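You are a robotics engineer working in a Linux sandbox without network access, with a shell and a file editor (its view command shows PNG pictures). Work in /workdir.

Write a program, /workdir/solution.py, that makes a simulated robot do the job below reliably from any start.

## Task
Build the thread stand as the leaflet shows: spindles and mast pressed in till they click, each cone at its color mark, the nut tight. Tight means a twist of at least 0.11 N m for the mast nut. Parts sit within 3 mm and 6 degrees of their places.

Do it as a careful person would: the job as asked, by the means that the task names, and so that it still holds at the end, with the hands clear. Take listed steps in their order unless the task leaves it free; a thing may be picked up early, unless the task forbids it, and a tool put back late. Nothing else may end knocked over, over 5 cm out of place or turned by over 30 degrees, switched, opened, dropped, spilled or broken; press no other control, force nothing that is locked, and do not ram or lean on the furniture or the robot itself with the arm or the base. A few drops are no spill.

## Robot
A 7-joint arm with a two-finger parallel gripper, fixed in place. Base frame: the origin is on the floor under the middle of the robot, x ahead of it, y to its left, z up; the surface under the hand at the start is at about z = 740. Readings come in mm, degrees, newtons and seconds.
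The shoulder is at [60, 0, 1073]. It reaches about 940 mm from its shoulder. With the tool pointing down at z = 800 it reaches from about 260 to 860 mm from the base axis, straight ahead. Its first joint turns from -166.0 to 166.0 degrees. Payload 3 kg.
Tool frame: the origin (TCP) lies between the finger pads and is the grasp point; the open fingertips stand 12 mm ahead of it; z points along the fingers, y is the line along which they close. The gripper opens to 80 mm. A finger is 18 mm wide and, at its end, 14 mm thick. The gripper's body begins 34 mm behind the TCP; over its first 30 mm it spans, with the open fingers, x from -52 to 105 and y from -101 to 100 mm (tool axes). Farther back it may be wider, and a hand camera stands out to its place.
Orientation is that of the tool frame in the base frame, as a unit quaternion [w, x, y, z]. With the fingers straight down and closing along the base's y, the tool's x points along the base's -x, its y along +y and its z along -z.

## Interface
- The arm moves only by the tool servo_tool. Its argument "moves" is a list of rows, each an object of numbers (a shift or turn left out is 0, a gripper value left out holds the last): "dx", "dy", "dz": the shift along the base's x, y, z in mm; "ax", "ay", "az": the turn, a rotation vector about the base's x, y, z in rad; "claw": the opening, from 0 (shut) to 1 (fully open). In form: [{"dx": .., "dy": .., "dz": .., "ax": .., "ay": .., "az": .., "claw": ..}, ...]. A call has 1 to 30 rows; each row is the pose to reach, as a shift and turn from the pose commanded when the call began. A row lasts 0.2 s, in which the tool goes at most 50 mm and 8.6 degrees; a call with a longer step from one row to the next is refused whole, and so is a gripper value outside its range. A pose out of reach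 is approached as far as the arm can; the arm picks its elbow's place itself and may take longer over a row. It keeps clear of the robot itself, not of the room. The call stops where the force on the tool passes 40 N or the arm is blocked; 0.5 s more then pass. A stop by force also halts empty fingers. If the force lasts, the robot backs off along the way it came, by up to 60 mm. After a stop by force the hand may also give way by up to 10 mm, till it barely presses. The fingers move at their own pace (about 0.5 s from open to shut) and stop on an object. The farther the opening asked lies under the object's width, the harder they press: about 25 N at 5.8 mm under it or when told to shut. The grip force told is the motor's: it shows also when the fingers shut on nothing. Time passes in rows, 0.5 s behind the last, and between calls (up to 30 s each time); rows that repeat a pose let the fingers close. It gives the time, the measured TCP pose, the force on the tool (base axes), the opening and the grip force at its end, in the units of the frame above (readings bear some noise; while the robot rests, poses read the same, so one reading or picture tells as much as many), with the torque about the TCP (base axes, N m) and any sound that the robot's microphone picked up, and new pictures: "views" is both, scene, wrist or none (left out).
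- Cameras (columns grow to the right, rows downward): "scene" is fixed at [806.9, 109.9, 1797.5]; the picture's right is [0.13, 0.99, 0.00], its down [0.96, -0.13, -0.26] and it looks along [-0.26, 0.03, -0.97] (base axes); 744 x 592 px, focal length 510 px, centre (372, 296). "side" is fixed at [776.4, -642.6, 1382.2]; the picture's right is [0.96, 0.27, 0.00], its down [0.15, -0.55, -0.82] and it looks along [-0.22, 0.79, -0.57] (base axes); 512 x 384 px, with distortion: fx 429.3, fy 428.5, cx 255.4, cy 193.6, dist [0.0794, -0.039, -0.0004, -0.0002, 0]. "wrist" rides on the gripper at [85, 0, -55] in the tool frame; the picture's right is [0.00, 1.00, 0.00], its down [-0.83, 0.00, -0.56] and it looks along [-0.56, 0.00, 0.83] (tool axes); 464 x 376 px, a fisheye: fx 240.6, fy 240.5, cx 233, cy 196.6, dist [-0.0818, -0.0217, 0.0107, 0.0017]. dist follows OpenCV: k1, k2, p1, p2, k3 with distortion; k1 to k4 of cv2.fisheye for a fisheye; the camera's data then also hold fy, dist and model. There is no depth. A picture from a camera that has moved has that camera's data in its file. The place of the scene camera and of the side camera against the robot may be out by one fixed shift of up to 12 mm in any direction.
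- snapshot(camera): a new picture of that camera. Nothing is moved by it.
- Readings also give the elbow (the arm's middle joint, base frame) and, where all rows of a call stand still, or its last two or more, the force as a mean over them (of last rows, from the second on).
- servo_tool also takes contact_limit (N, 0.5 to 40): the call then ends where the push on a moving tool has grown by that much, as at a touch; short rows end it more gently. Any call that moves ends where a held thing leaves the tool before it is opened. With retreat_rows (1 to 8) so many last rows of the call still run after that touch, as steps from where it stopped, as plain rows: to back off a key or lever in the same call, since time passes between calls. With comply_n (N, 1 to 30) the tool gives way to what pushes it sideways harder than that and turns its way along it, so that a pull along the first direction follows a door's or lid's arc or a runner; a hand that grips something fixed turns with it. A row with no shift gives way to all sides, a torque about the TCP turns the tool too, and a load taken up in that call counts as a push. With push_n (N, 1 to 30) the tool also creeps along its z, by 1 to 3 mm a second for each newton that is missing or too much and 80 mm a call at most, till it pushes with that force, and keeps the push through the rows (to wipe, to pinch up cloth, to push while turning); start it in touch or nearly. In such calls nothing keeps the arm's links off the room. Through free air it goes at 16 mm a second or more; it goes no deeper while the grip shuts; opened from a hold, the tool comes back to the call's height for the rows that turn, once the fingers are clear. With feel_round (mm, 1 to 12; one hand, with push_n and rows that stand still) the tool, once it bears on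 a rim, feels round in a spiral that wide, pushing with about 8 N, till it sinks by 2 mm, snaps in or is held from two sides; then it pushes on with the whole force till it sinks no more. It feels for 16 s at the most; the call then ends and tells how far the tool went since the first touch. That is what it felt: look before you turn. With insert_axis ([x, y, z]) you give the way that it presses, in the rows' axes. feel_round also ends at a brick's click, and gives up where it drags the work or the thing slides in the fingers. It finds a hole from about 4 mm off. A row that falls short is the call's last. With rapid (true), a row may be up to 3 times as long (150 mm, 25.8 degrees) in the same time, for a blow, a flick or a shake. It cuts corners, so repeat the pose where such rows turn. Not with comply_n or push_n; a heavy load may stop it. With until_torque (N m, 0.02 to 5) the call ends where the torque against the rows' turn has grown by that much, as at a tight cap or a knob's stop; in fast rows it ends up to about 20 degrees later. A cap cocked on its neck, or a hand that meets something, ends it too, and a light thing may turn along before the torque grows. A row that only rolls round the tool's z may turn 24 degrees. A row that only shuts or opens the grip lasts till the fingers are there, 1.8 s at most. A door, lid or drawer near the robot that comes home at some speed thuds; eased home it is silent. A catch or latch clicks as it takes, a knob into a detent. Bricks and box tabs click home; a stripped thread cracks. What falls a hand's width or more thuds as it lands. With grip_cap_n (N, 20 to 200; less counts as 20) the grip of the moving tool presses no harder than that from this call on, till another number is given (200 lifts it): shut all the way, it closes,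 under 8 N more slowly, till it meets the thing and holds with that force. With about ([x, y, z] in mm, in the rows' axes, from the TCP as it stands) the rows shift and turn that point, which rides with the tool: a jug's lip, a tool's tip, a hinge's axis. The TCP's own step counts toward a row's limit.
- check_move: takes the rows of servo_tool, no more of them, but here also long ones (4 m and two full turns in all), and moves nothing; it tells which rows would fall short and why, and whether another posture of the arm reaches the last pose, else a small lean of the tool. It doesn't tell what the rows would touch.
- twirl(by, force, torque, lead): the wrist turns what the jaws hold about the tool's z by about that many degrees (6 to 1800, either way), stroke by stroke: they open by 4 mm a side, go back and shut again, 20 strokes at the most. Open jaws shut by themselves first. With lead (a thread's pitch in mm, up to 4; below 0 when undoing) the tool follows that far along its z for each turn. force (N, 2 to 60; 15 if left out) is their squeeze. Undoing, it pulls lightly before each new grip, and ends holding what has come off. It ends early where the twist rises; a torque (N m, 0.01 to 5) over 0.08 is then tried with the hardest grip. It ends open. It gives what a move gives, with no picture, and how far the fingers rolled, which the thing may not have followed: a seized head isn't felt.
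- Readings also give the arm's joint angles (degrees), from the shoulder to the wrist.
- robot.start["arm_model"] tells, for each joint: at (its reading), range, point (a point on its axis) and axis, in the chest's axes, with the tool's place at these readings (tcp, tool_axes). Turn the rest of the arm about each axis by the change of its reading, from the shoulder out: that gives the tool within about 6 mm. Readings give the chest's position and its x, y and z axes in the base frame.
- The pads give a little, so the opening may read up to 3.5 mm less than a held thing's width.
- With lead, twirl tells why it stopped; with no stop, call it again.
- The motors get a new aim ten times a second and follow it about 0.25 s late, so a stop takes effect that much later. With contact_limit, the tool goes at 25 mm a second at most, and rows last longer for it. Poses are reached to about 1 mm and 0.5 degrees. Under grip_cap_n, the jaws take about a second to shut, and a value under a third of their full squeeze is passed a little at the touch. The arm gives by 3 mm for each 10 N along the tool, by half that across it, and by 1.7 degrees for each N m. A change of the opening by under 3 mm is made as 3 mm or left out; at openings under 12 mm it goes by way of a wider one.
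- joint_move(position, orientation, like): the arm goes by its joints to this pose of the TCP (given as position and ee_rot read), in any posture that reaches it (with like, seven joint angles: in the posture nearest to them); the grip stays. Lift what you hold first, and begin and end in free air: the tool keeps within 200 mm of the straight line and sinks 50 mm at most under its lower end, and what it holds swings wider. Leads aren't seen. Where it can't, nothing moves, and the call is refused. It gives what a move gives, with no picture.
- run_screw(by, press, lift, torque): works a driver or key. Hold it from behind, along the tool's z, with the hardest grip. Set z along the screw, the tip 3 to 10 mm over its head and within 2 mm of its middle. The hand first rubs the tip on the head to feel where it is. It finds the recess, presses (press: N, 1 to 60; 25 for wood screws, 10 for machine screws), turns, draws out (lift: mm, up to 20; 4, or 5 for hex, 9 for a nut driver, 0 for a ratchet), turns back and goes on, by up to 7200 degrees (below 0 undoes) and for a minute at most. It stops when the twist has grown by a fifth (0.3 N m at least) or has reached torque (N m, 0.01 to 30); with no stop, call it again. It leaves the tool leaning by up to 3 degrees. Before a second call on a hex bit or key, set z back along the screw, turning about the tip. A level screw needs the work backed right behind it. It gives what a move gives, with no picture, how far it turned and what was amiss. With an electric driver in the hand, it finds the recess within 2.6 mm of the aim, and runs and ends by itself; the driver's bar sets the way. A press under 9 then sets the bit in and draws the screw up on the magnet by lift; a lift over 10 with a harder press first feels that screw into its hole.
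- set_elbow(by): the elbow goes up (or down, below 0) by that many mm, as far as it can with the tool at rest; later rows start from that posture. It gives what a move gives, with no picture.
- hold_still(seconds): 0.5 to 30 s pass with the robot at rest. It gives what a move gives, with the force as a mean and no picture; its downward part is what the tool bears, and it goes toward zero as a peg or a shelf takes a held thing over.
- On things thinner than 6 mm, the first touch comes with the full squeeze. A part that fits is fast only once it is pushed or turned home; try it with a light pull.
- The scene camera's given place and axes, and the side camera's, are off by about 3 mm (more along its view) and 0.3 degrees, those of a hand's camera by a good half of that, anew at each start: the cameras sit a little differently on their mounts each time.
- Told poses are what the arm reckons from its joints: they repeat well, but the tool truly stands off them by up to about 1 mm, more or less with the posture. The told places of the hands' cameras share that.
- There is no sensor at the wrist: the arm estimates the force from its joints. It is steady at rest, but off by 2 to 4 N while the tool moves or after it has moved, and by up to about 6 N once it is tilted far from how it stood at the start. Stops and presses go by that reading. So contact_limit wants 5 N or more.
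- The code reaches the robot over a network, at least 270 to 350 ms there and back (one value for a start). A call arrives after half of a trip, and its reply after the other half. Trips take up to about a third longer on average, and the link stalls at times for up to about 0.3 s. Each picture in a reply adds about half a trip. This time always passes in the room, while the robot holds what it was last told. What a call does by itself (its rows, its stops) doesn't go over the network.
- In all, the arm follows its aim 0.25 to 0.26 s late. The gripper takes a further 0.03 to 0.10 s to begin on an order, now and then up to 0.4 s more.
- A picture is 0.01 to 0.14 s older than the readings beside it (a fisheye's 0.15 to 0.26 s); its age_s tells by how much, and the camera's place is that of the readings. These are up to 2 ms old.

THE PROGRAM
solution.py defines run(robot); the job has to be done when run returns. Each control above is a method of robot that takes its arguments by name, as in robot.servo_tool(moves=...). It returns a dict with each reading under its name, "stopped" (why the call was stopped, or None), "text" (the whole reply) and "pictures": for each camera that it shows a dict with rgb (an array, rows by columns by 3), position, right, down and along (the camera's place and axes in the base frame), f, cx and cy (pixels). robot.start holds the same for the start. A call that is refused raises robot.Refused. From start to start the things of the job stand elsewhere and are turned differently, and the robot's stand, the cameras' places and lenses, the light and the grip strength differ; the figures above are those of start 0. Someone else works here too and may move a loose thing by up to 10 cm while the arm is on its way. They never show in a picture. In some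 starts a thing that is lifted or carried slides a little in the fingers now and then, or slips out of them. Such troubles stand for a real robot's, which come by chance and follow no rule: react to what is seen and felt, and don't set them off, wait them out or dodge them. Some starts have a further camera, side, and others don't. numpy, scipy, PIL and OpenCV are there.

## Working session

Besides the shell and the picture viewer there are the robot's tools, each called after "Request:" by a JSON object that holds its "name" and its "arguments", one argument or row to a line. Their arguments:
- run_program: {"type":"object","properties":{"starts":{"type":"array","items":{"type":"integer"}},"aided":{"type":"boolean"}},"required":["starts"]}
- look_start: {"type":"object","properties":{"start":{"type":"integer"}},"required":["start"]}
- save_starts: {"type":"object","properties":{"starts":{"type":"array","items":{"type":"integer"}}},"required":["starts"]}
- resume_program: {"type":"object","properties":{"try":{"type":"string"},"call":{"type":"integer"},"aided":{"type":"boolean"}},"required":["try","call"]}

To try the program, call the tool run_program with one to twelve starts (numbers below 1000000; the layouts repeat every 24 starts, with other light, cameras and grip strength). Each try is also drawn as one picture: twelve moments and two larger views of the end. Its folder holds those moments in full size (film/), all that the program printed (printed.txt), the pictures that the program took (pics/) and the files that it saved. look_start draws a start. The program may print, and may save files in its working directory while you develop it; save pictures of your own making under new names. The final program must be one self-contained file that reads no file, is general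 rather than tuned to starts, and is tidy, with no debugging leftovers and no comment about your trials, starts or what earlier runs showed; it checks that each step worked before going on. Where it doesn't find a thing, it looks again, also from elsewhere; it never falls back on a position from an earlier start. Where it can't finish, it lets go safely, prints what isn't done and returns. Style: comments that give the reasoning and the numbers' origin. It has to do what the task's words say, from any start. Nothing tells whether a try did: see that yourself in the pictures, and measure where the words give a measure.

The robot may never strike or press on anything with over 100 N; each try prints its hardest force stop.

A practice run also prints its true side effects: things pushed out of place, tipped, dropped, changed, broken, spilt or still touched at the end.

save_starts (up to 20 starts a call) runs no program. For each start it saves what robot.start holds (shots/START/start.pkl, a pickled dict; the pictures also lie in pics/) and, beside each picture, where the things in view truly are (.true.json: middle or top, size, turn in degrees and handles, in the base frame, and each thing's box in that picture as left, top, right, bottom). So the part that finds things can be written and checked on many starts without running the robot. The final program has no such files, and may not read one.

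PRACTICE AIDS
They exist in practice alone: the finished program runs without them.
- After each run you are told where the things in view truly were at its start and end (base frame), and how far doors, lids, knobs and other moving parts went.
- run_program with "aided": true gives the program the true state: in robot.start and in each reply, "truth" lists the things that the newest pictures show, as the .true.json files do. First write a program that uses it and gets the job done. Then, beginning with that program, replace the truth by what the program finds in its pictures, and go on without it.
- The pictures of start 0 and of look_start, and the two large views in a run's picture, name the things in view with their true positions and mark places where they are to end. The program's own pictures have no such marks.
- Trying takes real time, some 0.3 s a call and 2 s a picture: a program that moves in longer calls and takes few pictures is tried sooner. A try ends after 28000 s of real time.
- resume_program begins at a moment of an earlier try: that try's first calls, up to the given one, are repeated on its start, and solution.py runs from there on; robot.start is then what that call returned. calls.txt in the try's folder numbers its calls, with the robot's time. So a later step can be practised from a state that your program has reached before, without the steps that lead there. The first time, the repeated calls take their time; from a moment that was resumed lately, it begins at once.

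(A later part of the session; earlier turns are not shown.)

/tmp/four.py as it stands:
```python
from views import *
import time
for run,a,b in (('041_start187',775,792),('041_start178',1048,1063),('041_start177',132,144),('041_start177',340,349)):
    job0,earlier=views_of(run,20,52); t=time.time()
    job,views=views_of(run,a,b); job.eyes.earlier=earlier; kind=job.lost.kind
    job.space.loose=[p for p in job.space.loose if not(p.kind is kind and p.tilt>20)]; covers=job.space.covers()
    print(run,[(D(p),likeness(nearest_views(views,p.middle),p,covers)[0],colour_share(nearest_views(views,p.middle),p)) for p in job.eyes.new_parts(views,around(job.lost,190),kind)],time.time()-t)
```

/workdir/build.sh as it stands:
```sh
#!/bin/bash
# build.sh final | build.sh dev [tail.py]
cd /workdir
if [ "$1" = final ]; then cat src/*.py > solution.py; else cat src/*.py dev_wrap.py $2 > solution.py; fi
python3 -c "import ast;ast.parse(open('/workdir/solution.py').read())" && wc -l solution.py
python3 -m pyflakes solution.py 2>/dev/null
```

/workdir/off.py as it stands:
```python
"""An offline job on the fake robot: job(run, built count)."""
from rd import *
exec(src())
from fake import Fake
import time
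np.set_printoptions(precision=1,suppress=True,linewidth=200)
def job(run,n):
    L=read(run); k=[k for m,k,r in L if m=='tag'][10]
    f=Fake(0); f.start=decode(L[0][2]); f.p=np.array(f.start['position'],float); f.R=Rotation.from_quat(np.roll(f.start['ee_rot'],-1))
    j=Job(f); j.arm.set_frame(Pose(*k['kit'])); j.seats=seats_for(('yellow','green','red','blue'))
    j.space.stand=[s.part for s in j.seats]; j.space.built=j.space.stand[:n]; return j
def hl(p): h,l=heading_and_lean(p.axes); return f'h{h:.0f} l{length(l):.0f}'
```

```bash
cd /workdir && cat src/i_job.py src/z_run.py
```

```text
# ---------------------------------------------------------------------------- the job

def seats_for(colours):
    """The parts' seats in the leaflet's order."""
    spindles = [Part.standing(SPINDLE, hole - HOLE_DEPTH * UP) for hole in SPINDLE_HOLES]
    lower = Part.standing(LOWER_MAST, MAST_HOLE - HOLE_DEPTH * UP)
    upper = Part.standing(UPPER_MAST, lower.point(LOWER_MAST.height - HOLE_DEPTH))
    shoulder = upper.point(116)

    def on_spindles(kinds, height):
        return [Seat(Part.standing(kind, hole + height * UP), spindle)
                for kind, hole, spindle in zip(kinds, SPINDLE_HOLES, spindles)]

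    return [*map(Seat, spindles[::-1]),     # the far hole first: none is carried over another
            *on_spindles([PAD] * 4, 0),
            *on_spindles([HOLDER] * 4, PAD.height + 1),
            Seat(lower),
            *on_spindles([CONES[colour] for colour in colours], PAD.height + 1),
            Seat(upper, lower),
            Seat(Bar(shoulder + BAR.height / 2 * UP), upper),
            Seat(Part.standing(NUT, shoulder + BAR.height * UP), upper)]


def askew(seen, seat):
    """By how much the bar is turned from its seat; its ends are alike."""
    return wrap(2 * bearing(seen.pose.axes[:, 0] @ seat.part.pose.axes)) / 2


def is_home(seen, seat):
    """Down within the 3 mm that the task allows and the bar square within half of its 6 degrees.

    A picture may be out by another 0.6 mm.
    """
    return (seen.middle[2] - seat.part.middle[2] < 3.6
            and (seat.kind is not BAR or abs(askew(seen, seat)) < 3))


class Job:
    """The leaflet's steps."""

    TRIES = 20      # for one part; freeing a fallen one and standing it up takes up to six

    def __init__(self, robot):
        self.robot = robot
        self.arm = Arm(robot)
        self.space = Space(self.arm)
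        self.eyes = Eyes(self.space)
        self.hands = Hands(self.space, self.eyes)
        self.seats = []
        self.lost = None        # a part that has gone missing, at its last known place
        self.have_lain = set()  # the kinds of which a part was picked up lying
        self.on_nut = None      # the hand's pose when it last let go of the nut

    @property
    def left(self):
        """The seats that are still empty."""
        return [seat for seat in self.seats if seat.part not in self.space.built]

    def seat_of(self, kind):
        return next(seat for seat in self.seats if seat.kind is kind)

    def run(self):
        try:
            self.prepare()
            self.build()
            print("The thread stand is built.")
        except Exception as trouble:        # whatever it is, the hand still has to let go safely
            print(f"Stopped: {trouble}.")
            names = [seat.kind.name for seat in self.left] if self.seats else ["all parts"]
            if names:
                print(f"Not fitted: {', '.join(names)}.")
        self.withdraw()

    def prepare(self):
        self.eyes.find_kit(self.robot.start["pictures"]["scene"])
        self.seats = seats_for(self.eyes.read_marks())
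        self.space.stand = [seat.part for seat in self.seats]
        self.eyes.take_stock()
        # The hand fits between the leaflet and the base only while the base is bare, so the
        # bar is picked up early and waits on the table. Failing that, it is pushed out later.
        with suppress(Hopeless):
            self.attempt(self.seat_of(BAR), self.park)

    def build(self):
        """Fills the seats, then looks the stand over and mends what has come undone meanwhile."""
        for _ in range(3):
            for seat in self.left:
                self.attempt(seat, self.fit)
                self.space.built.append(seat.part)
            self.square_bar()
            self.check_spindles()
            if not self.left:
                return
        raise Failed("parts keep coming off the stand")

    def check_spindles(self):
        """Empties the seats on the spindles that have lost their parts, and looks for those."""
        for cone in map(self.seat_of, CONES.values()):
            # What is under a part that is in its place can't have come off.
            for seat in [seat for seat in self.seats[::-1] if seat.onto is cone.onto]:
                if self.eyes.at_seat(seat) is not None:
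                    break
                print(f"{seat.kind.name}: it has come off its spindle")
                self.space.built.remove(seat.part)
        for seat in self.left[::-1]:
            self.eyes.search(seat.kind, seat.part)
        self.hands.placeable.cache_clear()      # there is less room now than the first time

    def attempt(self, seat, action):
        """Takes a part for the seat and runs the action with it, till that succeeds."""
        space, failures = self.space, 0
        space.snags = []
        for count in range(self.TRIES):
            try:
                if self.lost is not None and self.find_lost(seat):
                    return
                # A hold gets two tries, but one on foam, which gives way in the fingers, only one.
                spent = failures >= (1 if seat.kind is PAD else 2)
                if space.load is not None and (spent or space.load.kind is not seat.kind):
                    failures = 0
                    self.hands.set_down(well_held=not spent)
                if space.load is None:
                    failures = 0
                    self.fetch(seat, first=count == 0)
                if space.load is not None and action(seat):
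                    return
            except Hopeless:
                raise
            except Failed as trouble:
                print(f"{seat.kind.name}: {trouble}")
                failures += 1
                self.recover(trouble)
        raise Hopeless(f"the {seat.kind.name} could not be fitted")

    def find_lost(self, seat):
        """Looks for the lost part. True if it has slid down its rod into the seat by itself."""
        lost, seen = self.lost, None
        if (lost.kind is seat.kind and not seat.kind.rod and seat.onto in self.space.built
                and length((lost.middle - seat.part.middle)[:2]) < 60):
            seen = self.eyes.at_seat(seat, from_here=False)
        if seen is None:
            self.eyes.search(lost.kind, lost)       # if it isn't found now, then when it is needed
        elif seat.kind is NUT or not is_home(seen, seat):
            self.space.loose.append(seen)
        self.lost = None
        return seen is not None and seen not in self.space.loose

    def fetch(self, seat, first):
        """Takes a part for the seat, or makes room for that.

        It is the easiest one, which leaves more room for the rest. But one that has just
        fallen on or near the stand goes first, as it may lie in the way.
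        """
        def effort(part):
            options = self.hands.grasps(part, grip_point(part), seat)
            return next(self.space.ranked(options, part.kind.width + 12, part), [99])[0]

        if not (any(part.kind is seat.kind for part in self.space.loose)
                or self.eyes.search(seat.kind)):
            raise Hopeless(f"no {seat.kind.name} is to be seen")
        parts = [part for part in self.space.loose if part.kind is seat.kind]
        self.space.unwind()
        in_the_way = not first and inside(BASE_AREA, parts[-1].middle, 80)
        part = parts[-1] if in_the_way else min(parts, key=effort)
        if part.tilt > 35:
            self.have_lain.add(part.kind)
        try:
            self.hands.take(part, seat)
        except Blocked as blocked:
            self.hands.make_room(blocked.part)

    def recover(self, trouble):
        """Gets the hand clear after a step that failed."""
        arm, space = self.arm, self.space
        space.snags.append(arm.pose)
        if isinstance(trouble, Lost):
            self.lost = trouble.part
        if isinstance(trouble, Slipped) and space.load and not self.hands.clamp(space.load.kind):
            self.lost, space.load = space.load.moved(arm.pose), None
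            arm.grip(self.hands.width + 20)
        arm.follow(line(arm.aim, arm.pose.shifted(40 * UP), 10))

    def park(self, _):
        self.hands.set_down()
        return True

    def fit(self, seat):
        """Puts the held part in its seat. False if it had to be set down for a better hold."""
        brought = self.hands.bring(seat)
        if brought is None:
            self.hands.set_down()
            return False
        goal, short = brought
        if seat.kind.rod:
            self.press_in(seat, goal)
        elif seat.kind is NUT:
            self.screw_on(seat, goal)
        else:
            self.slip_on(seat, goal.shifted(short * UP))
        return True

    def press_in(self, seat, goal):
        """Presses a spindle or mast into its hole till it clicks."""
        arm, space = self.arm, self.space
        from_side = abs(slant_of(space.load, np.eye(3))) > 60
        clicked = self.hands.into_hole(goal)
        # The catch takes up to 25 N, for which the arm gives by 8 mm. Held from the side, a rod
        # slides through the fingertips at 20 N, so then it is only stood on the catch.
        for limit in (7,) if from_side else (28, 34):
            if not clicked:
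                arm.feel(arm.aim.shifted(-(max(arm.above(goal), 0) + 11) * UP), limit, 3)
                clicked = arm.clicked
        if not clicked and from_side and arm.above(goal) < -8:
            raise Failed("it has passed beside its hole")
        if (not (clicked or from_side) and arm.above(goal) < 3
                and seat.kind in self.have_lain - {LOWER_MAST}):
            # Its ends look much alike, but only the foot takes the catch.
            space.load = flipped(space.load)
            raise Failed("it went all the way in without a click, so it is upside down")
        self.hands.let_go()
        if not clicked:
            raise Lost("it has not clicked yet and needs a new hold from above", seat.part)

    def slip_on(self, seat, goal):
        """Threads a pad, holder, cone or the bar on its rod and sees that it is down."""
        arm = self.arm
        # The rod has to widen the hole of a pinched pad, which would only tip if it felt round.
        down = arm.lower(goal, 9 if seat.kind is PAD else 6, 4, 5)
        if not down and seat.kind is not PAD:
            arm.feel_round(8)
            down = arm.lower(arm.aim.at_height(goal.origin[2]), 9, 5)
        if not down:
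            raise Failed("it did not go on")
        self.hands.let_go()
        seen = self.eyes.at_seat(seat)
        if seen is None:
            raise Lost("it is not on its rod", seat.part)
        if not is_home(seen, seat):
            self.space.loose.append(seen)
            raise Failed("it does not sit right")

    def screw_on(self, seat, goal):
        """Sets the nut on the stud, whose thread begins 2.5 mm down, and tightens it."""
        if not self.arm.lower(goal, 6, seat.entry - 1.5, 3):
            self.arm.feel_round(6)
        self.tighten(seat)

    def tighten(self, seat):
        """Turns the nut between the fingers till it holds the torque, and sees that it is down."""
        for again in range(3):
            if again:       # its thread may have taken, so it is not lifted off
                self.return_to_nut()
            tight, self.on_nut = self.run_down(seat), self.arm.aim
            self.hands.let_go()
            seen = self.eyes.at_seat(seat)
            if seen is None:
                raise Lost("the nut is not on the stud", seat.part)
            if tight and is_home(seen, seat):
                return
        raise Hopeless("the nut does not get tight")

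    def run_down(self, seat):
        """Turns the nut, which takes six turns of 1 mm pitch. True once it holds the torque."""
        arm, start, lowest = self.arm, self.arm.aim, seat.part.point(NUT.grip)[2]
        for turns in range(0, 10, 2):
            if turns:       # twirl drifts by a millimetre, and the bar is just under the fingertips
                plumb = Pose(start.origin, hand_down(heading_and_lean(arm.aim.axes)[0]))
                arm.go(plumb.at_height(max(start.origin[2] - turns, lowest)))
            # A stroke is half a turn. If the last joint hasn't that much left, twirl may swing
            # the elbow instead and lose its height, so the open hand is wound back first.
            back = arm.angles[6] - (np.degrees(arm.joints.high[6]) - 225)
            if back > 35:
                arm.grip(NUT.width + 12)
                arm.circle(arm.aim.origin, back, Arm.FAST)
            # 0.15 N m leaves a margin over the 0.11 asked for.
            reply = arm.note(self.robot.twirl(by=720, force=15, torque=0.15, lead=1.0))
            arm.aim = arm.pose
            if "rose to the torque" in reply["text"]:
                return True
        return False

    def return_to_nut(self):
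        self.hands.width = NUT.width
        self.space.travel(self.on_nut.shifted(30 * UP), NUT.width + 12)
        self.arm.feel(self.on_nut, 6)

    def square_bar(self):
        """Sees that the bar is square to the base; if not, eases the nut and turns it back."""
        arm, bar, nut = self.arm, self.seat_of(BAR), self.seat_of(NUT)
        for tries_left in (2, 1, 0):
            seen = self.eyes.at_seat(bar)
            if seen is not None and is_home(seen, bar):
                return
            if seen is None or not tries_left:
                raise Failed("the guide bar is not square to the base")
            print(f"guide bar: it has turned by {askew(seen, bar):.0f} degrees")
            self.return_to_nut()
            self.hands.clamp(NUT)
            arm.circle(arm.aim.origin, 70)
            self.hands.let_go()
            seen = self.eyes.at_seat(bar) or seen       # the nut may have taken it along
            self.hands.swing_bar(bar.part, askew(seen, bar))
            self.return_to_nut()
            self.tighten(nut)

    def withdraw(self):
        """Sets down what is still held and takes the hand up and away from the stand."""
        arm, space = self.arm, self.space
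        if space.load is not None:
            with suppress(Failed):
                self.hands.set_down()
        try:
            if space.load is not None:      # no spot was found: onto whatever is under it
                arm.feel(arm.aim.at_height(TABLE), 6)
                self.hands.let_go()
            if not space.unwind():
                space.travel(space.resting_pose())
        except Failed as trouble:
            print(f"The hand could not withdraw: {trouble}.")


def run(robot):
    Job(robot).run()
```

```bash
cd /workdir && export OMP_NUM_THREADS=1; (timeout 500 python3 -u - < /tmp/four.py > /tmp/four.out 2>&1 &) ; timeout 550 python3 gap.py mast 1 20; cat /tmp/four.out
```

```text
[-75.9 -43.3] -11 shove [20.  0.  0.] top False cost 52 h-90 l0 False 13
[-26.9  -0.5] 164 shove [19.2 -5.5  0. ] top True cost 50 h74 l0 False 24
[-18.1 -25.4] 172 shove [20.  0.  0.] top True cost 61 h90 l30 False 28
[ 12.6 -18.7] -15 shove [-38.6  10.6   0. ] top False cost 42 h-105 l8 False 23
[ -0.3 -20.9] -153 shove [17.8  9.2  0. ] top True cost 51 h117 l0 False 16
[-123.1   26.6] 1 shove [70.  0.  0.] top False cost 51 h90 l8 False 31
[-103.1  -36.3] 178 shove [20.  0.  0.] top False cost 48 h90 l0 False 20
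[ 61.7 -19.6] 150 shove [-17.3  10.    0. ] top True cost 52 h-120 l0 False 15
[18.3 21.7] 1 shove [40.  0.  0.] top False cost 48 h90 l8 False 37
[  6.1 -46.1] -171 NONE False 23
{'grasp': 10, 'shove': 9, 'NONE': 1}
041_start187 [('upper mast [ 28.8 -36.4 754.9] T90.0/19', np.float64(0.41043537595297147), 0.7773805757363638)] 44.14935302734375
041_start178 [('upper mast [ 17.6  -8.4 779.6] T87.5/76', np.float64(0.41669742135514837), 0.9072477618853251)] 43.76291370391846
041_start177 [('spindle [-284.8  -51.9  753. ] T90.0/149', np.float64(0.6622800054468473), 0.8766302267710367)] 17.443862915039062
041_start177 [('spindle [-307.5  -39.4  753. ] T90.0/169', np.float64(0.6887134656858388), 0.8906232317288717)] 15.799262762069702
```

```bash
cd /workdir && export OMP_NUM_THREADS=1; (timeout 500 python3 gap.py cone 1 10 > /tmp/cone.out 2>&1 &) ; timeout 550 python3 gap.py bar0 1 8; sleep 20; cat /tmp/cone.out; cat tail_inj2.py
```

```text
[-13.6 -38.5] 3 shove [110.   0.   0.] top False cost 8 h90 l0 False 1
[-11.3  18.2] -1 shove [ -0. -20.   0.] top True cost 9 h90 l0 False 7
[ 15.2 -50. ] 0 shove [70.   0.6  0. ] top False cost 4 h90 l0 False 1
[-22.  -18.4] -1 grasp (array([ 0. , -0.6,  3.3]), 'h179 l11') 0
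[13.5 19.2] 0 shove [ -0. -20.   0.] top True cost 9 h90 l0 False 7
[-23.  -13.8] 1 grasp (array([ 0. , -0.6,  3.3]), 'h-179 l11') 0
[  1.7 -49.1] 0 shove [110.   0.   0.] top False cost 6 h90 l0 False 1
[-14.4  -8.1] 4 grasp (array([-0. , -1.5,  5.3]), 'h-176 l16') 0
{'grasp': 3, 'shove': 5, 'NONE': 0}

# ---- practice only: the whole job, with carried parts let fall at random
import random as _rnd
_follow = Arm.follow
_INJ = dict(todo=None, out=[])
def _follow2(self, path, opening=None, **options):
    sp = _R.job.space
    if _INJ['todo'] is not None and sp.load is not None and len(path) >= 5 and not options and opening is None:
        n = min(len(path), 30) - 3
        if _INJ['todo'] >= n:
            _INJ['todo'] -= n
        else:
            k = _INJ['todo'] + 1; _INJ['todo'] = None
            part = path[:k + 2]; rows = self.rows(part)
            rows[k]['claw'] = min(1.0, (_R.job.hands.width + 7) / 80)
            self.note(self.robot.servo_tool(moves=rows)); self.aim = part[-1]
            h = sp.load.moved(path[k - 1]); _log('DROP', h.kind.name, 'row', k, 'of', len(path), 'foot', h.point(0), 'way', path[k].origin - path[k - 1].origin)
            _INJ['out'].append(h.kind.name.split()[-1])
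            return 'the held thing left the tool'
    return _follow(self, path, opening, **options)
Arm.follow = _follow2
_take = Hands.take
def _take2(self, part, seat):
    _INJ['todo'] = None
    _take(self, part, seat)
    p = 0.4 if part.kind in (BAR, NUT, UPPER_MAST, LOWER_MAST) else 0.17
    _INJ['todo'] = _INJ['rnd'].randint(0, 12) if _INJ['rnd'].random() < p else None
Hands.take = _take2
def run(robot):
    robot = _Rec(robot); robot.job = job = Job(robot)
    import builtins; pr = builtins.print; said = []
    globals()['print'] = lambda *a: (_log(*a), said.append(' '.join(map(str, a))))
    seed = int(abs(robot.start['position'][0]) * 10 + robot.start['pictures']['scene']['rgb'].sum()) % 100003
    _INJ['rnd'] = _rnd.Random(seed)
    try:
        job.run()
    except Exception:
        _log(_tb.format_exc()); pr(_tb.format_exc()[-300:])
    pr('drops', ' '.join(_INJ['out']), '|', ' '.join(s for s in said if s[0].isupper())[:150], 'time', round(robot.t), 'real', round(_tm.time() - robot.t0))
```

```bash
cd /workdir && cat /tmp/cone.out; ./build.sh final; rm -rf src_042; cp -r src src_042; cp solution.py final_042.py; tail -5 solution.py
```

```text
2892 solution.py
            print(f"The hand could not withdraw: {trouble}.")


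def run(robot):
    Job(robot).run()
```

Request:
{"name": "run_program", "arguments": {
  "starts": [189,190,191,192,193,194,195,196,197,198,199,200]
}}

```text
start 189: the program ran to its end; ended at 1050 s after 596 calls; force stops 1, the hardest at 42 N; side effects: none; picture: runs/042_start189/film.png
truly, at the start (base frame, mm): foam pad middle [27.0, 429.0, 751.0], turned 124.0 degrees; cone holder middle [-73.0, 605.0, 768.0], turned 37.0 degrees; yellow thread cone middle [683.0, 538.0, 802.0], turned 43.0 degrees; foam pad middle [128.0, 569.0, 753.0], turned 175.0 degrees; cone holder middle [256.0, 479.0, 768.0], turned 29.0 degrees; green thread cone middle [565.0, 667.0, 802.0], turned 0.0 degrees; foam pad middle [156.0, 428.0, 751.0], turned 175.0 degrees; cone holder middle [359.0, 449.0, 768.0], turned 83.0 degrees; red thread cone middle [565.0, 562.0, 802.0], turned 0.0 degrees; foam pad middle [120.0, 645.0, 753.0], turned 34.0 degrees; cone holder middle [486.0, 499.0, 768.0], turned -83.0 degrees; blue thread cone middle [700.0, 642.0, 802.0], turned -13.0 degrees; thread guide bar middle [330.0, 722.0, 765.0], turned 0.0 degrees; spindle middle [-55.0, 712.0, 794.0], turned 0.0 degrees; spindle middle [-15.0, 712.0, 794.0], turned 0.0 degrees; spindle middle [25.0, 712.0, 794.0], turned 0.0 degrees
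truly, at the end (base frame, mm): foam pad middle [368.0, 596.0, 775.0], turned 81.0 degrees; cone holder middle [218.0, 596.0, 799.0], turned -30.0 degrees; yellow thread cone middle [218.0, 595.0, 833.0], turned 73.0 degrees; foam pad middle [294.0, 595.0, 775.0], turned 158.0 degrees; cone holder middle [368.0, 595.0, 799.0], turned 29.0 degrees; green thread cone middle [292.0, 595.0, 833.0], turned 135.0 degrees; foam pad middle [443.0, 595.0, 775.0], turned 135.0 degrees; cone holder middle [292.0, 595.0, 799.0], turned 99.0 degrees; red thread cone middle [368.0, 595.0, 833.0], turned 15.0 degrees; foam pad middle [218.0, 595.0, 775.0], turned 62.0 degrees; cone holder middle [442.0, 595.0, 799.0], turned -98.0 degrees; blue thread cone middle [441.0, 596.0, 833.0], turned 62.0 degrees; thread guide bar middle [331.0, 641.0, 975.0], turned 0.0 degrees; spindle middle [443.0, 595.0, 800.0], turned -47.0 degrees; spindle middle [368.0, 595.0, 800.0], turned -32.0 degrees; spindle middle [293.0, 595.0, 800.0], turned -32.0 degrees
foam pad: it did not go on
The thread stand is built.

start 190: the program ran to its end; ended at 1080 s after 617 calls; force stops 0; side effects: none; picture: runs/042_start190/film.png
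truly, at the start (base frame, mm): foam pad middle [471.0, 556.0, 750.0], turned -1.0 degrees; cone holder middle [214.0, 397.0, 768.0], turned 158.0 degrees; yellow thread cone middle [794.0, -159.0, 802.0], turned -32.0 degrees; foam pad middle [416.0, 429.0, 753.0], turned 172.0 degrees; cone holder middle [391.0, 210.0, 768.0], turned 6.0 degrees; green thread cone middle [800.0, 72.0, 802.0], turned -45.0 degrees; foam pad middle [266.0, 339.0, 753.0], turned 118.0 degrees; cone holder middle [273.0, 208.0, 754.0], turned 136.0 degrees; red thread cone middle [726.0, -2.0, 802.0], turned -45.0 degrees; foam pad middle [405.0, 325.0, 753.0], turned -140.0 degrees; cone holder middle [569.0, 69.0, 768.0], turned -164.0 degrees; blue thread cone middle [896.0, -39.0, 802.0], turned -131.0 degrees; thread guide bar middle [673.0, 277.0, 765.0], turned -45.0 degrees; spindle middle [394.0, 542.0, 794.0], turned -45.0 degrees; spindle middle [422.0, 514.0, 794.0], turned -45.0 degrees; spindle middle [450.0, 486.0, 794.0], turned -45.0 degrees
truly, at the end (base frame, mm): foam pad middle [663.0, 108.0, 775.0], turned 3.0 degrees; cone holder middle [503.0, 267.0, 799.0], turned 97.0 degrees; yellow thread cone middle [504.0, 268.0, 833.0], turned 13.0 degrees; foam pad middle [610.0, 161.0, 775.0], turned 128.0 degrees; cone holder middle [557.0, 214.0, 799.0], turned -9.0 degrees; green thread cone middle [557.0, 215.0, 833.0], turned 0.0 degrees; foam pad middle [503.0, 267.0, 775.0], turned 102.0 degrees; cone holder middle [663.0, 108.0, 799.0], turned 113.0 degrees; red thread cone middle [609.0, 162.0, 833.0], turned -30.0 degrees; foam pad middle [557.0, 213.0, 775.0], turned -157.0 degrees; cone holder middle [609.0, 161.0, 799.0], turned -178.0 degrees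; blue thread cone middle [663.0, 108.0, 833.0], turned -86.0 degrees; thread guide bar middle [616.0, 219.0, 975.0], turned -45.0 degrees; spindle middle [557.0, 214.0, 800.0], turned -89.0 degrees; spindle middle [610.0, 161.0, 800.0], turned -89.0 degrees; spindle middle [663.0, 108.0, 800.0], turned -88.0 degrees
foam pad: it isn't where it was last seen
The thread stand is built.

start 191: the program ran to its end; ended at 1081 s after 606 calls; force stops 0; side effects: none; picture: runs/042_start191/film.png
truly, at the start (base frame, mm): foam pad middle [339.0, 367.0, 753.0], turned 12.0 degrees; cone holder middle [390.0, 101.0, 768.0], turned 89.0 degrees; yellow thread cone middle [833.0, -136.0, 802.0], turned -124.0 degrees; foam pad middle [384.0, 194.0, 753.0], turned -154.0 degrees; cone holder middle [602.0, -153.0, 759.0], turned -87.0 degrees; green thread cone middle [800.0, 1.0, 802.0], turned -45.0 degrees; foam pad middle [441.0, 509.0, 750.0], turned -109.0 degrees; cone holder middle [469.0, 19.0, 768.0], turned -56.0 degrees; red thread cone middle [726.0, -73.0, 802.0], turned -45.0 degrees; foam pad middle [318.0, 247.0, 753.0], turned -123.0 degrees; cone holder middle [549.0, -36.0, 768.0], turned 58.0 degrees; blue thread cone middle [910.0, -52.0, 802.0], turned -127.0 degrees; thread guide bar middle [673.0, 206.0, 765.0], turned -45.0 degrees; spindle middle [394.0, 472.0, 794.0], turned -45.0 degrees; spindle middle [422.0, 443.0, 794.0], turned -45.0 degrees; spindle middle [450.0, 415.0, 794.0], turned -45.0 degrees
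truly, at the end (base frame, mm): foam pad middle [557.0, 143.0, 775.0], turned -4.0 degrees; cone holder middle [610.0, 90.0, 799.0], turned 105.0 degrees; yellow thread cone middle [504.0, 197.0, 833.0], turned -94.0 degrees; foam pad middle [609.0, 90.0, 775.0], turned 6.0 degrees; cone holder middle [663.0, 38.0, 799.0], turned -57.0 degrees; green thread cone middle [556.0, 143.0, 833.0], turned 15.0 degrees; foam pad middle [663.0, 37.0, 775.0], turned -152.0 degrees; cone holder middle [504.0, 196.0, 799.0], turned -34.0 degrees; red thread cone middle [610.0, 91.0, 833.0], turned -29.0 degrees; foam pad middle [504.0, 197.0, 775.0], turned -125.0 degrees; cone holder middle [557.0, 143.0, 799.0], turned 88.0 degrees; blue thread cone middle [663.0, 38.0, 833.0], turned -52.0 degrees; thread guide bar middle [617.0, 149.0, 975.0], turned -45.0 degrees; spindle middle [610.0, 90.0, 800.0], turned -89.0 degrees; spindle middle [663.0, 37.0, 800.0], turned -103.0 degrees; spindle middle [557.0, 143.0, 800.0], turned -77.0 degrees
foam pad: it did not go on
cone holder: it isn't where it was last seen
The thread stand is built.

start 192: the program ran to its end; ended at 1058 s after 603 calls; force stops 0; side effects: none; picture: runs/042_start192/film.png
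truly, at the start (base frame, mm): foam pad middle [370.0, 483.0, 753.0], turned -49.0 degrees; cone holder middle [379.0, 215.0, 768.0], turned 179.0 degrees; yellow thread cone middle [806.0, -137.0, 802.0], turned -66.0 degrees; foam pad middle [467.0, 351.0, 753.0], turned 126.0 degrees; cone holder middle [283.0, 195.0, 754.0], turned -44.0 degrees; green thread cone middle [800.0, 72.0, 802.0], turned -45.0 degrees; foam pad middle [272.0, 445.0, 753.0], turned -148.0 degrees; cone holder middle [439.0, 132.0, 768.0], turned 9.0 degrees; red thread cone middle [726.0, -2.0, 802.0], turned -45.0 degrees; foam pad middle [339.0, 378.0, 753.0], turned -155.0 degrees; cone holder middle [613.0, 12.0, 768.0], turned -10.0 degrees; blue thread cone middle [923.0, 51.0, 802.0], turned 125.0 degrees; thread guide bar middle [673.0, 277.0, 765.0], turned -45.0 degrees; spindle middle [394.0, 542.0, 794.0], turned -45.0 degrees; spindle middle [422.0, 514.0, 794.0], turned -45.0 degrees; spindle middle [450.0, 486.0, 794.0], turned -45.0 degrees
truly, at the end (base frame, mm): foam pad middle [663.0, 108.0, 775.0], turned -109.0 degrees; cone holder middle [556.0, 214.0, 799.0], turned 164.0 degrees; yellow thread cone middle [503.0, 267.0, 833.0], turned -21.0 degrees; foam pad middle [609.0, 160.0, 775.0], turned 127.0 degrees; cone holder middle [662.0, 108.0, 799.0], turned -73.0 degrees; green thread cone middle [556.0, 215.0, 833.0], turned 0.0 degrees; foam pad middle [504.0, 267.0, 775.0], turned 151.0 degrees; cone holder middle [503.0, 267.0, 799.0], turned -7.0 degrees; red thread cone middle [610.0, 161.0, 833.0], turned -29.0 degrees; foam pad middle [557.0, 213.0, 775.0], turned 177.0 degrees; cone holder middle [610.0, 160.0, 799.0], turned -24.0 degrees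; blue thread cone middle [663.0, 109.0, 833.0], turned -160.0 degrees; thread guide bar middle [615.0, 219.0, 975.0], turned -45.0 degrees; spindle middle [556.0, 214.0, 800.0], turned -69.0 degrees; spindle middle [609.0, 161.0, 800.0], turned -88.0 degrees; spindle middle [662.0, 108.0, 800.0], turned -87.0 degrees
The thread stand is built.

start 193: the program ran to its end; ended at 1083 s after 609 calls; force stops 0; side effects: none; picture: runs/042_start193/film.png
truly, at the start (base frame, mm): foam pad middle [34.0, 619.0, 751.0], turned 0.0 degrees; cone holder middle [407.0, 235.0, 754.0], turned -159.0 degrees; yellow thread cone middle [771.0, 344.0, 802.0], turned -24.0 degrees; foam pad middle [128.0, 507.0, 753.0], turned 100.0 degrees; cone holder middle [619.0, 269.0, 763.0], turned -27.0 degrees; green thread cone middle [615.0, 517.0, 802.0], turned 0.0 degrees; foam pad middle [35.0, 339.0, 753.0], turned 109.0 degrees; cone holder middle [312.0, 306.0, 768.0], turned 77.0 degrees; red thread cone middle [615.0, 412.0, 802.0], turned 0.0 degrees; foam pad middle [156.0, 387.0, 753.0], turned 39.0 degrees; cone holder middle [547.0, 318.0, 768.0], turned 34.0 degrees; blue thread cone middle [775.0, 545.0, 802.0], turned -118.0 degrees; thread guide bar middle [380.0, 572.0, 765.0], turned 0.0 degrees; spindle middle [-5.0, 562.0, 794.0], turned 0.0 degrees; spindle middle [35.0, 562.0, 794.0], turned 0.0 degrees; spindle middle [75.0, 562.0, 794.0], turned 0.0 degrees
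truly, at the end (base frame, mm): foam pad middle [417.0, 445.0, 775.0], turned -27.0 degrees; cone holder middle [493.0, 446.0, 799.0], turned -38.0 degrees; yellow thread cone middle [268.0, 446.0, 833.0], turned 6.0 degrees; foam pad middle [492.0, 445.0, 775.0], turned 58.0 degrees; cone holder middle [418.0, 445.0, 799.0], turned 33.0 degrees; green thread cone middle [342.0, 444.0, 833.0], turned 59.0 degrees; foam pad middle [343.0, 445.0, 775.0], turned 99.0 degrees; cone holder middle [343.0, 445.0, 799.0], turned 92.0 degrees; red thread cone middle [418.0, 444.0, 833.0], turned 15.0 degrees; foam pad middle [267.0, 445.0, 775.0], turned 28.0 degrees; cone holder middle [268.0, 445.0, 799.0], turned 68.0 degrees; blue thread cone middle [492.0, 446.0, 833.0], turned -28.0 degrees; thread guide bar middle [381.0, 491.0, 975.0], turned 180.0 degrees; spindle middle [493.0, 445.0, 800.0], turned -47.0 degrees; spindle middle [418.0, 445.0, 800.0], turned -47.0 degrees; spindle middle [343.0, 445.0, 800.0], turned -31.0 degrees
foam pad: it isn't where it was last seen
The thread stand is built.

start 194: the program ran to its end; ended at 1056 s after 605 calls; force stops 0; side effects: none; picture: runs/042_start194/film.png
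truly, at the start (base frame, mm): foam pad middle [291.0, 610.0, 753.0], turned -45.0 degrees; cone holder middle [328.0, 341.0, 768.0], turned -68.0 degrees; yellow thread cone middle [745.0, 62.0, 802.0], turned 164.0 degrees; foam pad middle [379.0, 516.0, 753.0], turned 96.0 degrees; cone holder middle [212.0, 479.0, 768.0], turned -73.0 degrees; green thread cone middle [730.0, 214.0, 802.0], turned -45.0 degrees; foam pad middle [138.0, 536.0, 753.0], turned 101.0 degrees; cone holder middle [332.0, 220.0, 754.0], turned 139.0 degrees; red thread cone middle [655.0, 139.0, 802.0], turned -45.0 degrees; foam pad middle [278.0, 411.0, 753.0], turned -104.0 degrees; cone holder middle [585.0, 115.0, 768.0], turned 10.0 degrees; blue thread cone middle [858.0, 129.0, 802.0], turned 15.0 degrees; thread guide bar middle [602.0, 419.0, 765.0], turned -45.0 degrees; spindle middle [323.0, 684.0, 794.0], turned -45.0 degrees; spindle middle [351.0, 655.0, 794.0], turned -45.0 degrees; spindle middle [380.0, 627.0, 794.0], turned -45.0 degrees
truly, at the end (base frame, mm): foam pad middle [486.0, 355.0, 775.0], turned -29.0 degrees; cone holder middle [487.0, 355.0, 799.0], turned -69.0 degrees; yellow thread cone middle [433.0, 408.0, 833.0], turned -151.0 degrees; foam pad middle [540.0, 303.0, 775.0], turned 126.0 degrees; cone holder middle [433.0, 409.0, 799.0], turned -108.0 degrees; green thread cone middle [486.0, 355.0, 833.0], turned -14.0 degrees; foam pad middle [593.0, 249.0, 775.0], turned 53.0 degrees; cone holder middle [593.0, 249.0, 799.0], turned 71.0 degrees; red thread cone middle [539.0, 302.0, 833.0], turned -29.0 degrees; foam pad middle [433.0, 408.0, 775.0], turned -123.0 degrees; cone holder middle [539.0, 302.0, 799.0], turned 40.0 degrees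; blue thread cone middle [592.0, 249.0, 833.0], turned 31.0 degrees; thread guide bar middle [546.0, 362.0, 975.0], turned -45.0 degrees; spindle middle [592.0, 249.0, 800.0], turned -91.0 degrees; spindle middle [433.0, 408.0, 800.0], turned -62.0 degrees; spindle middle [486.0, 355.0, 800.0], turned -76.0 degrees
nut: the fingers closed to 0 mm
The thread stand is built.

start 195: the program ran to its end; ended at 1172 s after 668 calls; force stops 0; side effects: none; picture: runs/042_start195/film.png
truly, at the start (base frame, mm): foam pad middle [316.0, 358.0, 753.0], turned 144.0 degrees; cone holder middle [435.0, 118.0, 768.0], turned 120.0 degrees; yellow thread cone middle [848.0, -98.0, 802.0], turned -176.0 degrees; foam pad middle [424.0, 431.0, 753.0], turned -36.0 degrees; cone holder middle [513.0, -35.0, 754.0], turned -42.0 degrees; green thread cone middle [800.0, 72.0, 802.0], turned -45.0 degrees; foam pad middle [217.0, 404.0, 753.0], turned 116.0 degrees; cone holder middle [288.0, 264.0, 768.0], turned 178.0 degrees; red thread cone middle [726.0, -2.0, 802.0], turned -45.0 degrees; foam pad middle [404.0, 325.0, 753.0], turned 74.0 degrees; cone holder middle [579.0, 57.0, 768.0], turned -7.0 degrees; blue thread cone middle [922.0, -1.0, 802.0], turned 24.0 degrees; thread guide bar middle [673.0, 277.0, 765.0], turned -45.0 degrees; spindle middle [394.0, 542.0, 794.0], turned -45.0 degrees; spindle middle [422.0, 514.0, 794.0], turned -45.0 degrees; spindle middle [450.0, 486.0, 794.0], turned -45.0 degrees
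truly, at the end (base frame, mm): foam pad middle [557.0, 213.0, 775.0], turned 126.0 degrees; cone holder middle [504.0, 267.0, 799.0], turned 136.0 degrees; yellow thread cone middle [504.0, 267.0, 833.0], turned -145.0 degrees; foam pad middle [610.0, 161.0, 775.0], turned -78.0 degrees; cone holder middle [663.0, 108.0, 799.0], turned 97.0 degrees; green thread cone middle [556.0, 214.0, 833.0], turned 0.0 degrees; foam pad middle [663.0, 108.0, 775.0], turned 90.0 degrees; cone holder middle [556.0, 214.0, 799.0], turned 178.0 degrees; red thread cone middle [609.0, 161.0, 833.0], turned -29.0 degrees; foam pad middle [504.0, 267.0, 775.0], turned 174.0 degrees; cone holder middle [609.0, 161.0, 799.0], turned 7.0 degrees; blue thread cone middle [662.0, 108.0, 833.0], turned 99.0 degrees; thread guide bar middle [616.0, 219.0, 975.0], turned -45.0 degrees; spindle middle [610.0, 161.0, 800.0], turned -91.0 degrees; spindle middle [504.0, 267.0, 800.0], turned -76.0 degrees; spindle middle [557.0, 214.0, 800.0], turned -76.0 degrees
foam pad: it slipped out of the fingers
foam pad: it slipped out of the fingers
foam pad: it slipped out of the fingers
upper mast: it slipped out of the fingers
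The thread stand is built.

start 196: the program ran to its end; ended at 1032 s after 585 calls; force stops 0; side effects: none; picture: runs/042_start196/film.png
truly, at the start (base frame, mm): foam pad middle [292.0, 342.0, 753.0], turned 52.0 degrees; cone holder middle [503.0, 132.0, 768.0], turned -145.0 degrees; yellow thread cone middle [879.0, -66.0, 802.0], turned 79.0 degrees; foam pad middle [504.0, 391.0, 753.0], turned 61.0 degrees; cone holder middle [362.0, 269.0, 768.0], turned -147.0 degrees; green thread cone middle [836.0, 107.0, 802.0], turned -45.0 degrees; foam pad middle [359.0, 410.0, 753.0], turned 21.0 degrees; cone holder middle [406.0, 228.0, 768.0], turned 20.0 degrees; red thread cone middle [762.0, 33.0, 802.0], turned -45.0 degrees; foam pad middle [457.0, 481.0, 753.0], turned -114.0 degrees; cone holder middle [627.0, 32.0, 768.0], turned -94.0 degrees; blue thread cone middle [924.0, 5.0, 802.0], turned -125.0 degrees; thread guide bar middle [709.0, 313.0, 765.0], turned -45.0 degrees; spindle middle [429.0, 578.0, 794.0], turned -45.0 degrees; spindle middle [458.0, 549.0, 794.0], turned -45.0 degrees; spindle middle [486.0, 521.0, 794.0], turned -45.0 degrees
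truly, at the end (base frame, mm): foam pad middle [592.0, 249.0, 775.0], turned 17.0 degrees; cone holder middle [593.0, 249.0, 799.0], turned -142.0 degrees; yellow thread cone middle [539.0, 303.0, 833.0], turned 110.0 degrees; foam pad middle [645.0, 197.0, 775.0], turned 48.0 degrees; cone holder middle [698.0, 144.0, 799.0], turned -174.0 degrees; green thread cone middle [593.0, 249.0, 833.0], turned -74.0 degrees; foam pad middle [540.0, 302.0, 775.0], turned -39.0 degrees; cone holder middle [645.0, 196.0, 799.0], turned 47.0 degrees; red thread cone middle [645.0, 196.0, 833.0], turned 57.0 degrees; foam pad middle [699.0, 144.0, 775.0], turned 179.0 degrees; cone holder middle [540.0, 303.0, 799.0], turned -94.0 degrees; blue thread cone middle [698.0, 145.0, 833.0], turned -50.0 degrees; thread guide bar middle [651.0, 256.0, 975.0], turned 135.0 degrees; spindle middle [645.0, 196.0, 800.0], turned -92.0 degrees; spindle middle [592.0, 249.0, 800.0], turned -75.0 degrees; spindle middle [698.0, 143.0, 800.0], turned -92.0 degrees
foam pad: it slipped out of the fingers
The thread stand is built.

start 197: the program ran to its end; ended at 1640 s after 852 calls; force stops 1, the hardest at 44 N; side effects: none; picture: runs/042_start197/film.png
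truly, at the start (base frame, mm): foam pad middle [351.0, 426.0, 753.0], turned 173.0 degrees; cone holder middle [435.0, -27.0, 754.0], turned 145.0 degrees; yellow thread cone middle [823.0, -204.0, 802.0], turned -175.0 degrees; foam pad middle [509.0, 436.0, 751.0], turned -120.0 degrees; cone holder middle [310.0, 140.0, 759.0], turned -33.0 degrees; green thread cone middle [800.0, 1.0, 802.0], turned -45.0 degrees; foam pad middle [295.0, 309.0, 753.0], turned 5.0 degrees; cone holder middle [265.0, 189.0, 759.0], turned 91.0 degrees; red thread cone middle [726.0, -73.0, 802.0], turned -45.0 degrees; foam pad middle [371.0, 189.0, 753.0], turned 97.0 degrees; cone holder middle [578.0, -37.0, 768.0], turned -45.0 degrees; blue thread cone middle [928.0, -68.0, 802.0], turned -177.0 degrees; thread guide bar middle [673.0, 206.0, 765.0], turned -45.0 degrees; spindle middle [394.0, 472.0, 794.0], turned -45.0 degrees; spindle middle [422.0, 443.0, 794.0], turned -45.0 degrees; spindle middle [450.0, 415.0, 794.0], turned -45.0 degrees
truly, at the end (base frame, mm): foam pad middle [610.0, 90.0, 775.0], turned 108.0 degrees; cone holder middle [663.0, 37.0, 799.0], turned -65.0 degrees; yellow thread cone middle [504.0, 198.0, 833.0], turned -145.0 degrees; foam pad middle [663.0, 37.0, 775.0], turned -159.0 degrees; cone holder middle [557.0, 143.0, 799.0], turned -32.0 degrees; green thread cone middle [557.0, 144.0, 833.0], turned -116.0 degrees; foam pad middle [504.0, 197.0, 775.0], turned -18.0 degrees; cone holder middle [611.0, 90.0, 799.0], turned 66.0 degrees; red thread cone middle [610.0, 91.0, 833.0], turned 45.0 degrees; foam pad middle [557.0, 142.0, 775.0], turned 126.0 degrees; cone holder middle [504.0, 196.0, 799.0], turned -29.0 degrees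; blue thread cone middle [662.0, 38.0, 833.0], turned -116.0 degrees; thread guide bar middle [616.0, 149.0, 975.0], turned -45.0 degrees; spindle middle [610.0, 90.0, 800.0], turned -90.0 degrees; spindle middle [663.0, 37.0, 800.0], turned 108.0 degrees; spindle middle [557.0, 143.0, 800.0], turned -76.0 degrees
spindle: it slipped out of the fingers
spindle: it did not find its hole
spindle: it has slid in the fingers
spindle: it has not clicked yet and needs a new hold from above
cone holder: it slipped out of the fingers
green cone: it slipped out of the fingers
The thread stand is built.

start 198: the program ran to its end; ended at 9 s after 11 calls; force stops 0; side effects: none; picture: runs/042_start198/film.png
truly, at the start (base frame, mm): foam pad middle [22.0, 529.0, 753.0], turned 124.0 degrees; cone holder middle [94.0, 470.0, 763.0], turned 125.0 degrees; yellow thread cone middle [674.0, 542.0, 802.0], turned 28.0 degrees; foam pad middle [-14.0, 628.0, 753.0], turned -129.0 degrees; cone holder middle [160.0, 436.0, 754.0], turned 14.0 degrees; green thread cone middle [515.0, 717.0, 802.0], turned 0.0 degrees; foam pad middle [-131.0, 651.0, 753.0], turned -75.0 degrees; cone holder middle [383.0, 499.0, 768.0], turned -72.0 degrees; red thread cone middle [515.0, 612.0, 802.0], turned 0.0 degrees; foam pad middle [67.0, 618.0, 753.0], turned 95.0 degrees; cone holder middle [451.0, 551.0, 768.0], turned 12.0 degrees; blue thread cone middle [647.0, 654.0, 802.0], turned 165.0 degrees; thread guide bar middle [280.0, 772.0, 765.0], turned 0.0 degrees; spindle middle [-105.0, 762.0, 794.0], turned 0.0 degrees; spindle middle [-65.0, 762.0, 794.0], turned 0.0 degrees; spindle middle [-25.0, 762.0, 794.0], turned 0.0 degrees
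truly, at the end (base frame, mm): foam pad middle [22.0, 529.0, 753.0], turned 124.0 degrees; cone holder middle [94.0, 470.0, 763.0], turned 125.0 degrees; yellow thread cone middle [674.0, 542.0, 802.0], turned 28.0 degrees; foam pad middle [-14.0, 628.0, 753.0], turned -129.0 degrees; cone holder middle [160.0, 436.0, 754.0], turned 14.0 degrees; green thread cone middle [515.0, 717.0, 802.0], turned 0.0 degrees; foam pad middle [-131.0, 651.0, 753.0], turned -75.0 degrees; cone holder middle [383.0, 499.0, 768.0], turned -72.0 degrees; red thread cone middle [515.0, 612.0, 802.0], turned 0.0 degrees; foam pad middle [67.0, 618.0, 753.0], turned 95.0 degrees; cone holder middle [451.0, 551.0, 768.0], turned 12.0 degrees; blue thread cone middle [647.0, 654.0, 802.0], turned 165.0 degrees; thread guide bar middle [280.0, 772.0, 765.0], turned 0.0 degrees; spindle middle [-105.0, 762.0, 794.0], turned 0.0 degrees; spindle middle [-65.0, 762.0, 794.0], turned 0.0 degrees; spindle middle [-25.0, 762.0, 794.0], turned 0.0 degrees
Stopped: there is no place to look from.
Not fitted: all parts.

start 199: the program ran to its end; ended at 1051 s after 589 calls; force stops 0; side effects: none; picture: runs/042_start199/film.png
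truly, at the start (base frame, mm): foam pad middle [34.0, 670.0, 750.0], turned 70.0 degrees; cone holder middle [106.0, 354.0, 768.0], turned -40.0 degrees; yellow thread cone middle [715.0, 462.0, 802.0], turned 0.0 degrees; foam pad middle [136.0, 540.0, 753.0], turned -33.0 degrees; cone holder middle [538.0, 343.0, 768.0], turned 83.0 degrees; green thread cone middle [615.0, 567.0, 802.0], turned 0.0 degrees; foam pad middle [29.0, 416.0, 753.0], turned 142.0 degrees; cone holder middle [291.0, 318.0, 763.0], turned 26.0 degrees; red thread cone middle [615.0, 462.0, 802.0], turned 0.0 degrees; foam pad middle [316.0, 397.0, 753.0], turned 77.0 degrees; cone holder middle [706.0, 379.0, 768.0], turned 60.0 degrees; blue thread cone middle [744.0, 578.0, 802.0], turned -121.0 degrees; thread guide bar middle [380.0, 622.0, 765.0], turned 0.0 degrees; spindle middle [-5.0, 612.0, 794.0], turned 0.0 degrees; spindle middle [35.0, 612.0, 794.0], turned 0.0 degrees; spindle middle [75.0, 612.0, 794.0], turned 0.0 degrees
truly, at the end (base frame, mm): foam pad middle [493.0, 495.0, 775.0], turned 17.0 degrees; cone holder middle [268.0, 495.0, 799.0], turned -71.0 degrees; yellow thread cone middle [267.0, 495.0, 833.0], turned 30.0 degrees; foam pad middle [417.0, 495.0, 775.0], turned -151.0 degrees; cone holder middle [343.0, 495.0, 799.0], turned 129.0 degrees; green thread cone middle [342.0, 495.0, 833.0], turned 42.0 degrees; foam pad middle [269.0, 495.0, 775.0], turned 136.0 degrees; cone holder middle [493.0, 495.0, 799.0], turned 26.0 degrees; red thread cone middle [417.0, 496.0, 833.0], turned 15.0 degrees; foam pad middle [342.0, 495.0, 775.0], turned 99.0 degrees; cone holder middle [418.0, 495.0, 799.0], turned 74.0 degrees; blue thread cone middle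 [492.0, 496.0, 833.0], turned -46.0 degrees; thread guide bar middle [380.0, 541.0, 975.0], turned -180.0 degrees; spindle middle [493.0, 495.0, 800.0], turned -47.0 degrees; spindle middle [418.0, 495.0, 800.0], turned -46.0 degrees; spindle middle [343.0, 495.0, 800.0], turned -32.0 degrees
foam pad: it slipped out of the fingers
The thread stand is built.

start 200: the program ran to its end; ended at 974 s after 565 calls; force stops 0; side effects: none; picture: runs/042_start200/film.png
truly, at the start (base frame, mm): foam pad middle [233.0, 590.0, 753.0], turned -69.0 degrees; cone holder middle [285.0, 356.0, 768.0], turned -155.0 degrees; yellow thread cone middle [769.0, 111.0, 802.0], turned -136.0 degrees; foam pad middle [310.0, 508.0, 753.0], turned -16.0 degrees; cone holder middle [171.0, 502.0, 768.0], turned 30.0 degrees; green thread cone middle [730.0, 214.0, 802.0], turned -45.0 degrees; foam pad middle [183.0, 410.0, 750.0], turned -14.0 degrees; cone holder middle [404.0, 274.0, 768.0], turned -50.0 degrees; red thread cone middle [655.0, 139.0, 802.0], turned -45.0 degrees; foam pad middle [237.0, 477.0, 753.0], turned 46.0 degrees; cone holder middle [550.0, 106.0, 768.0], turned 146.0 degrees; blue thread cone middle [856.0, 185.0, 802.0], turned -174.0 degrees; thread guide bar middle [602.0, 419.0, 765.0], turned -45.0 degrees; spindle middle [323.0, 684.0, 794.0], turned -45.0 degrees; spindle middle [351.0, 655.0, 794.0], turned -45.0 degrees; spindle middle [380.0, 627.0, 794.0], turned -45.0 degrees
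truly, at the end (base frame, mm): foam pad middle [433.0, 408.0, 775.0], turned -87.0 degrees; cone holder middle [486.0, 356.0, 799.0], turned 160.0 degrees; yellow thread cone middle [433.0, 410.0, 833.0], turned -106.0 degrees; foam pad middle [486.0, 355.0, 775.0], turned -73.0 degrees; cone holder middle [433.0, 409.0, 799.0], turned 15.0 degrees; green thread cone middle [486.0, 356.0, 833.0], turned -15.0 degrees; foam pad middle [592.0, 250.0, 775.0], turned -100.0 degrees; cone holder middle [539.0, 303.0, 799.0], turned -51.0 degrees; red thread cone middle [539.0, 303.0, 833.0], turned -30.0 degrees; foam pad middle [539.0, 303.0, 775.0], turned 22.0 degrees; cone holder middle [593.0, 250.0, 799.0], turned 132.0 degrees; blue thread cone middle [592.0, 250.0, 833.0], turned -144.0 degrees; thread guide bar middle [545.0, 362.0, 975.0], turned -45.0 degrees; spindle middle [539.0, 302.0, 800.0], turned -89.0 degrees; spindle middle [486.0, 355.0, 800.0], turned -74.0 degrees; spindle middle [433.0, 408.0, 800.0], turned -60.0 degrees
The thread stand is built.
```

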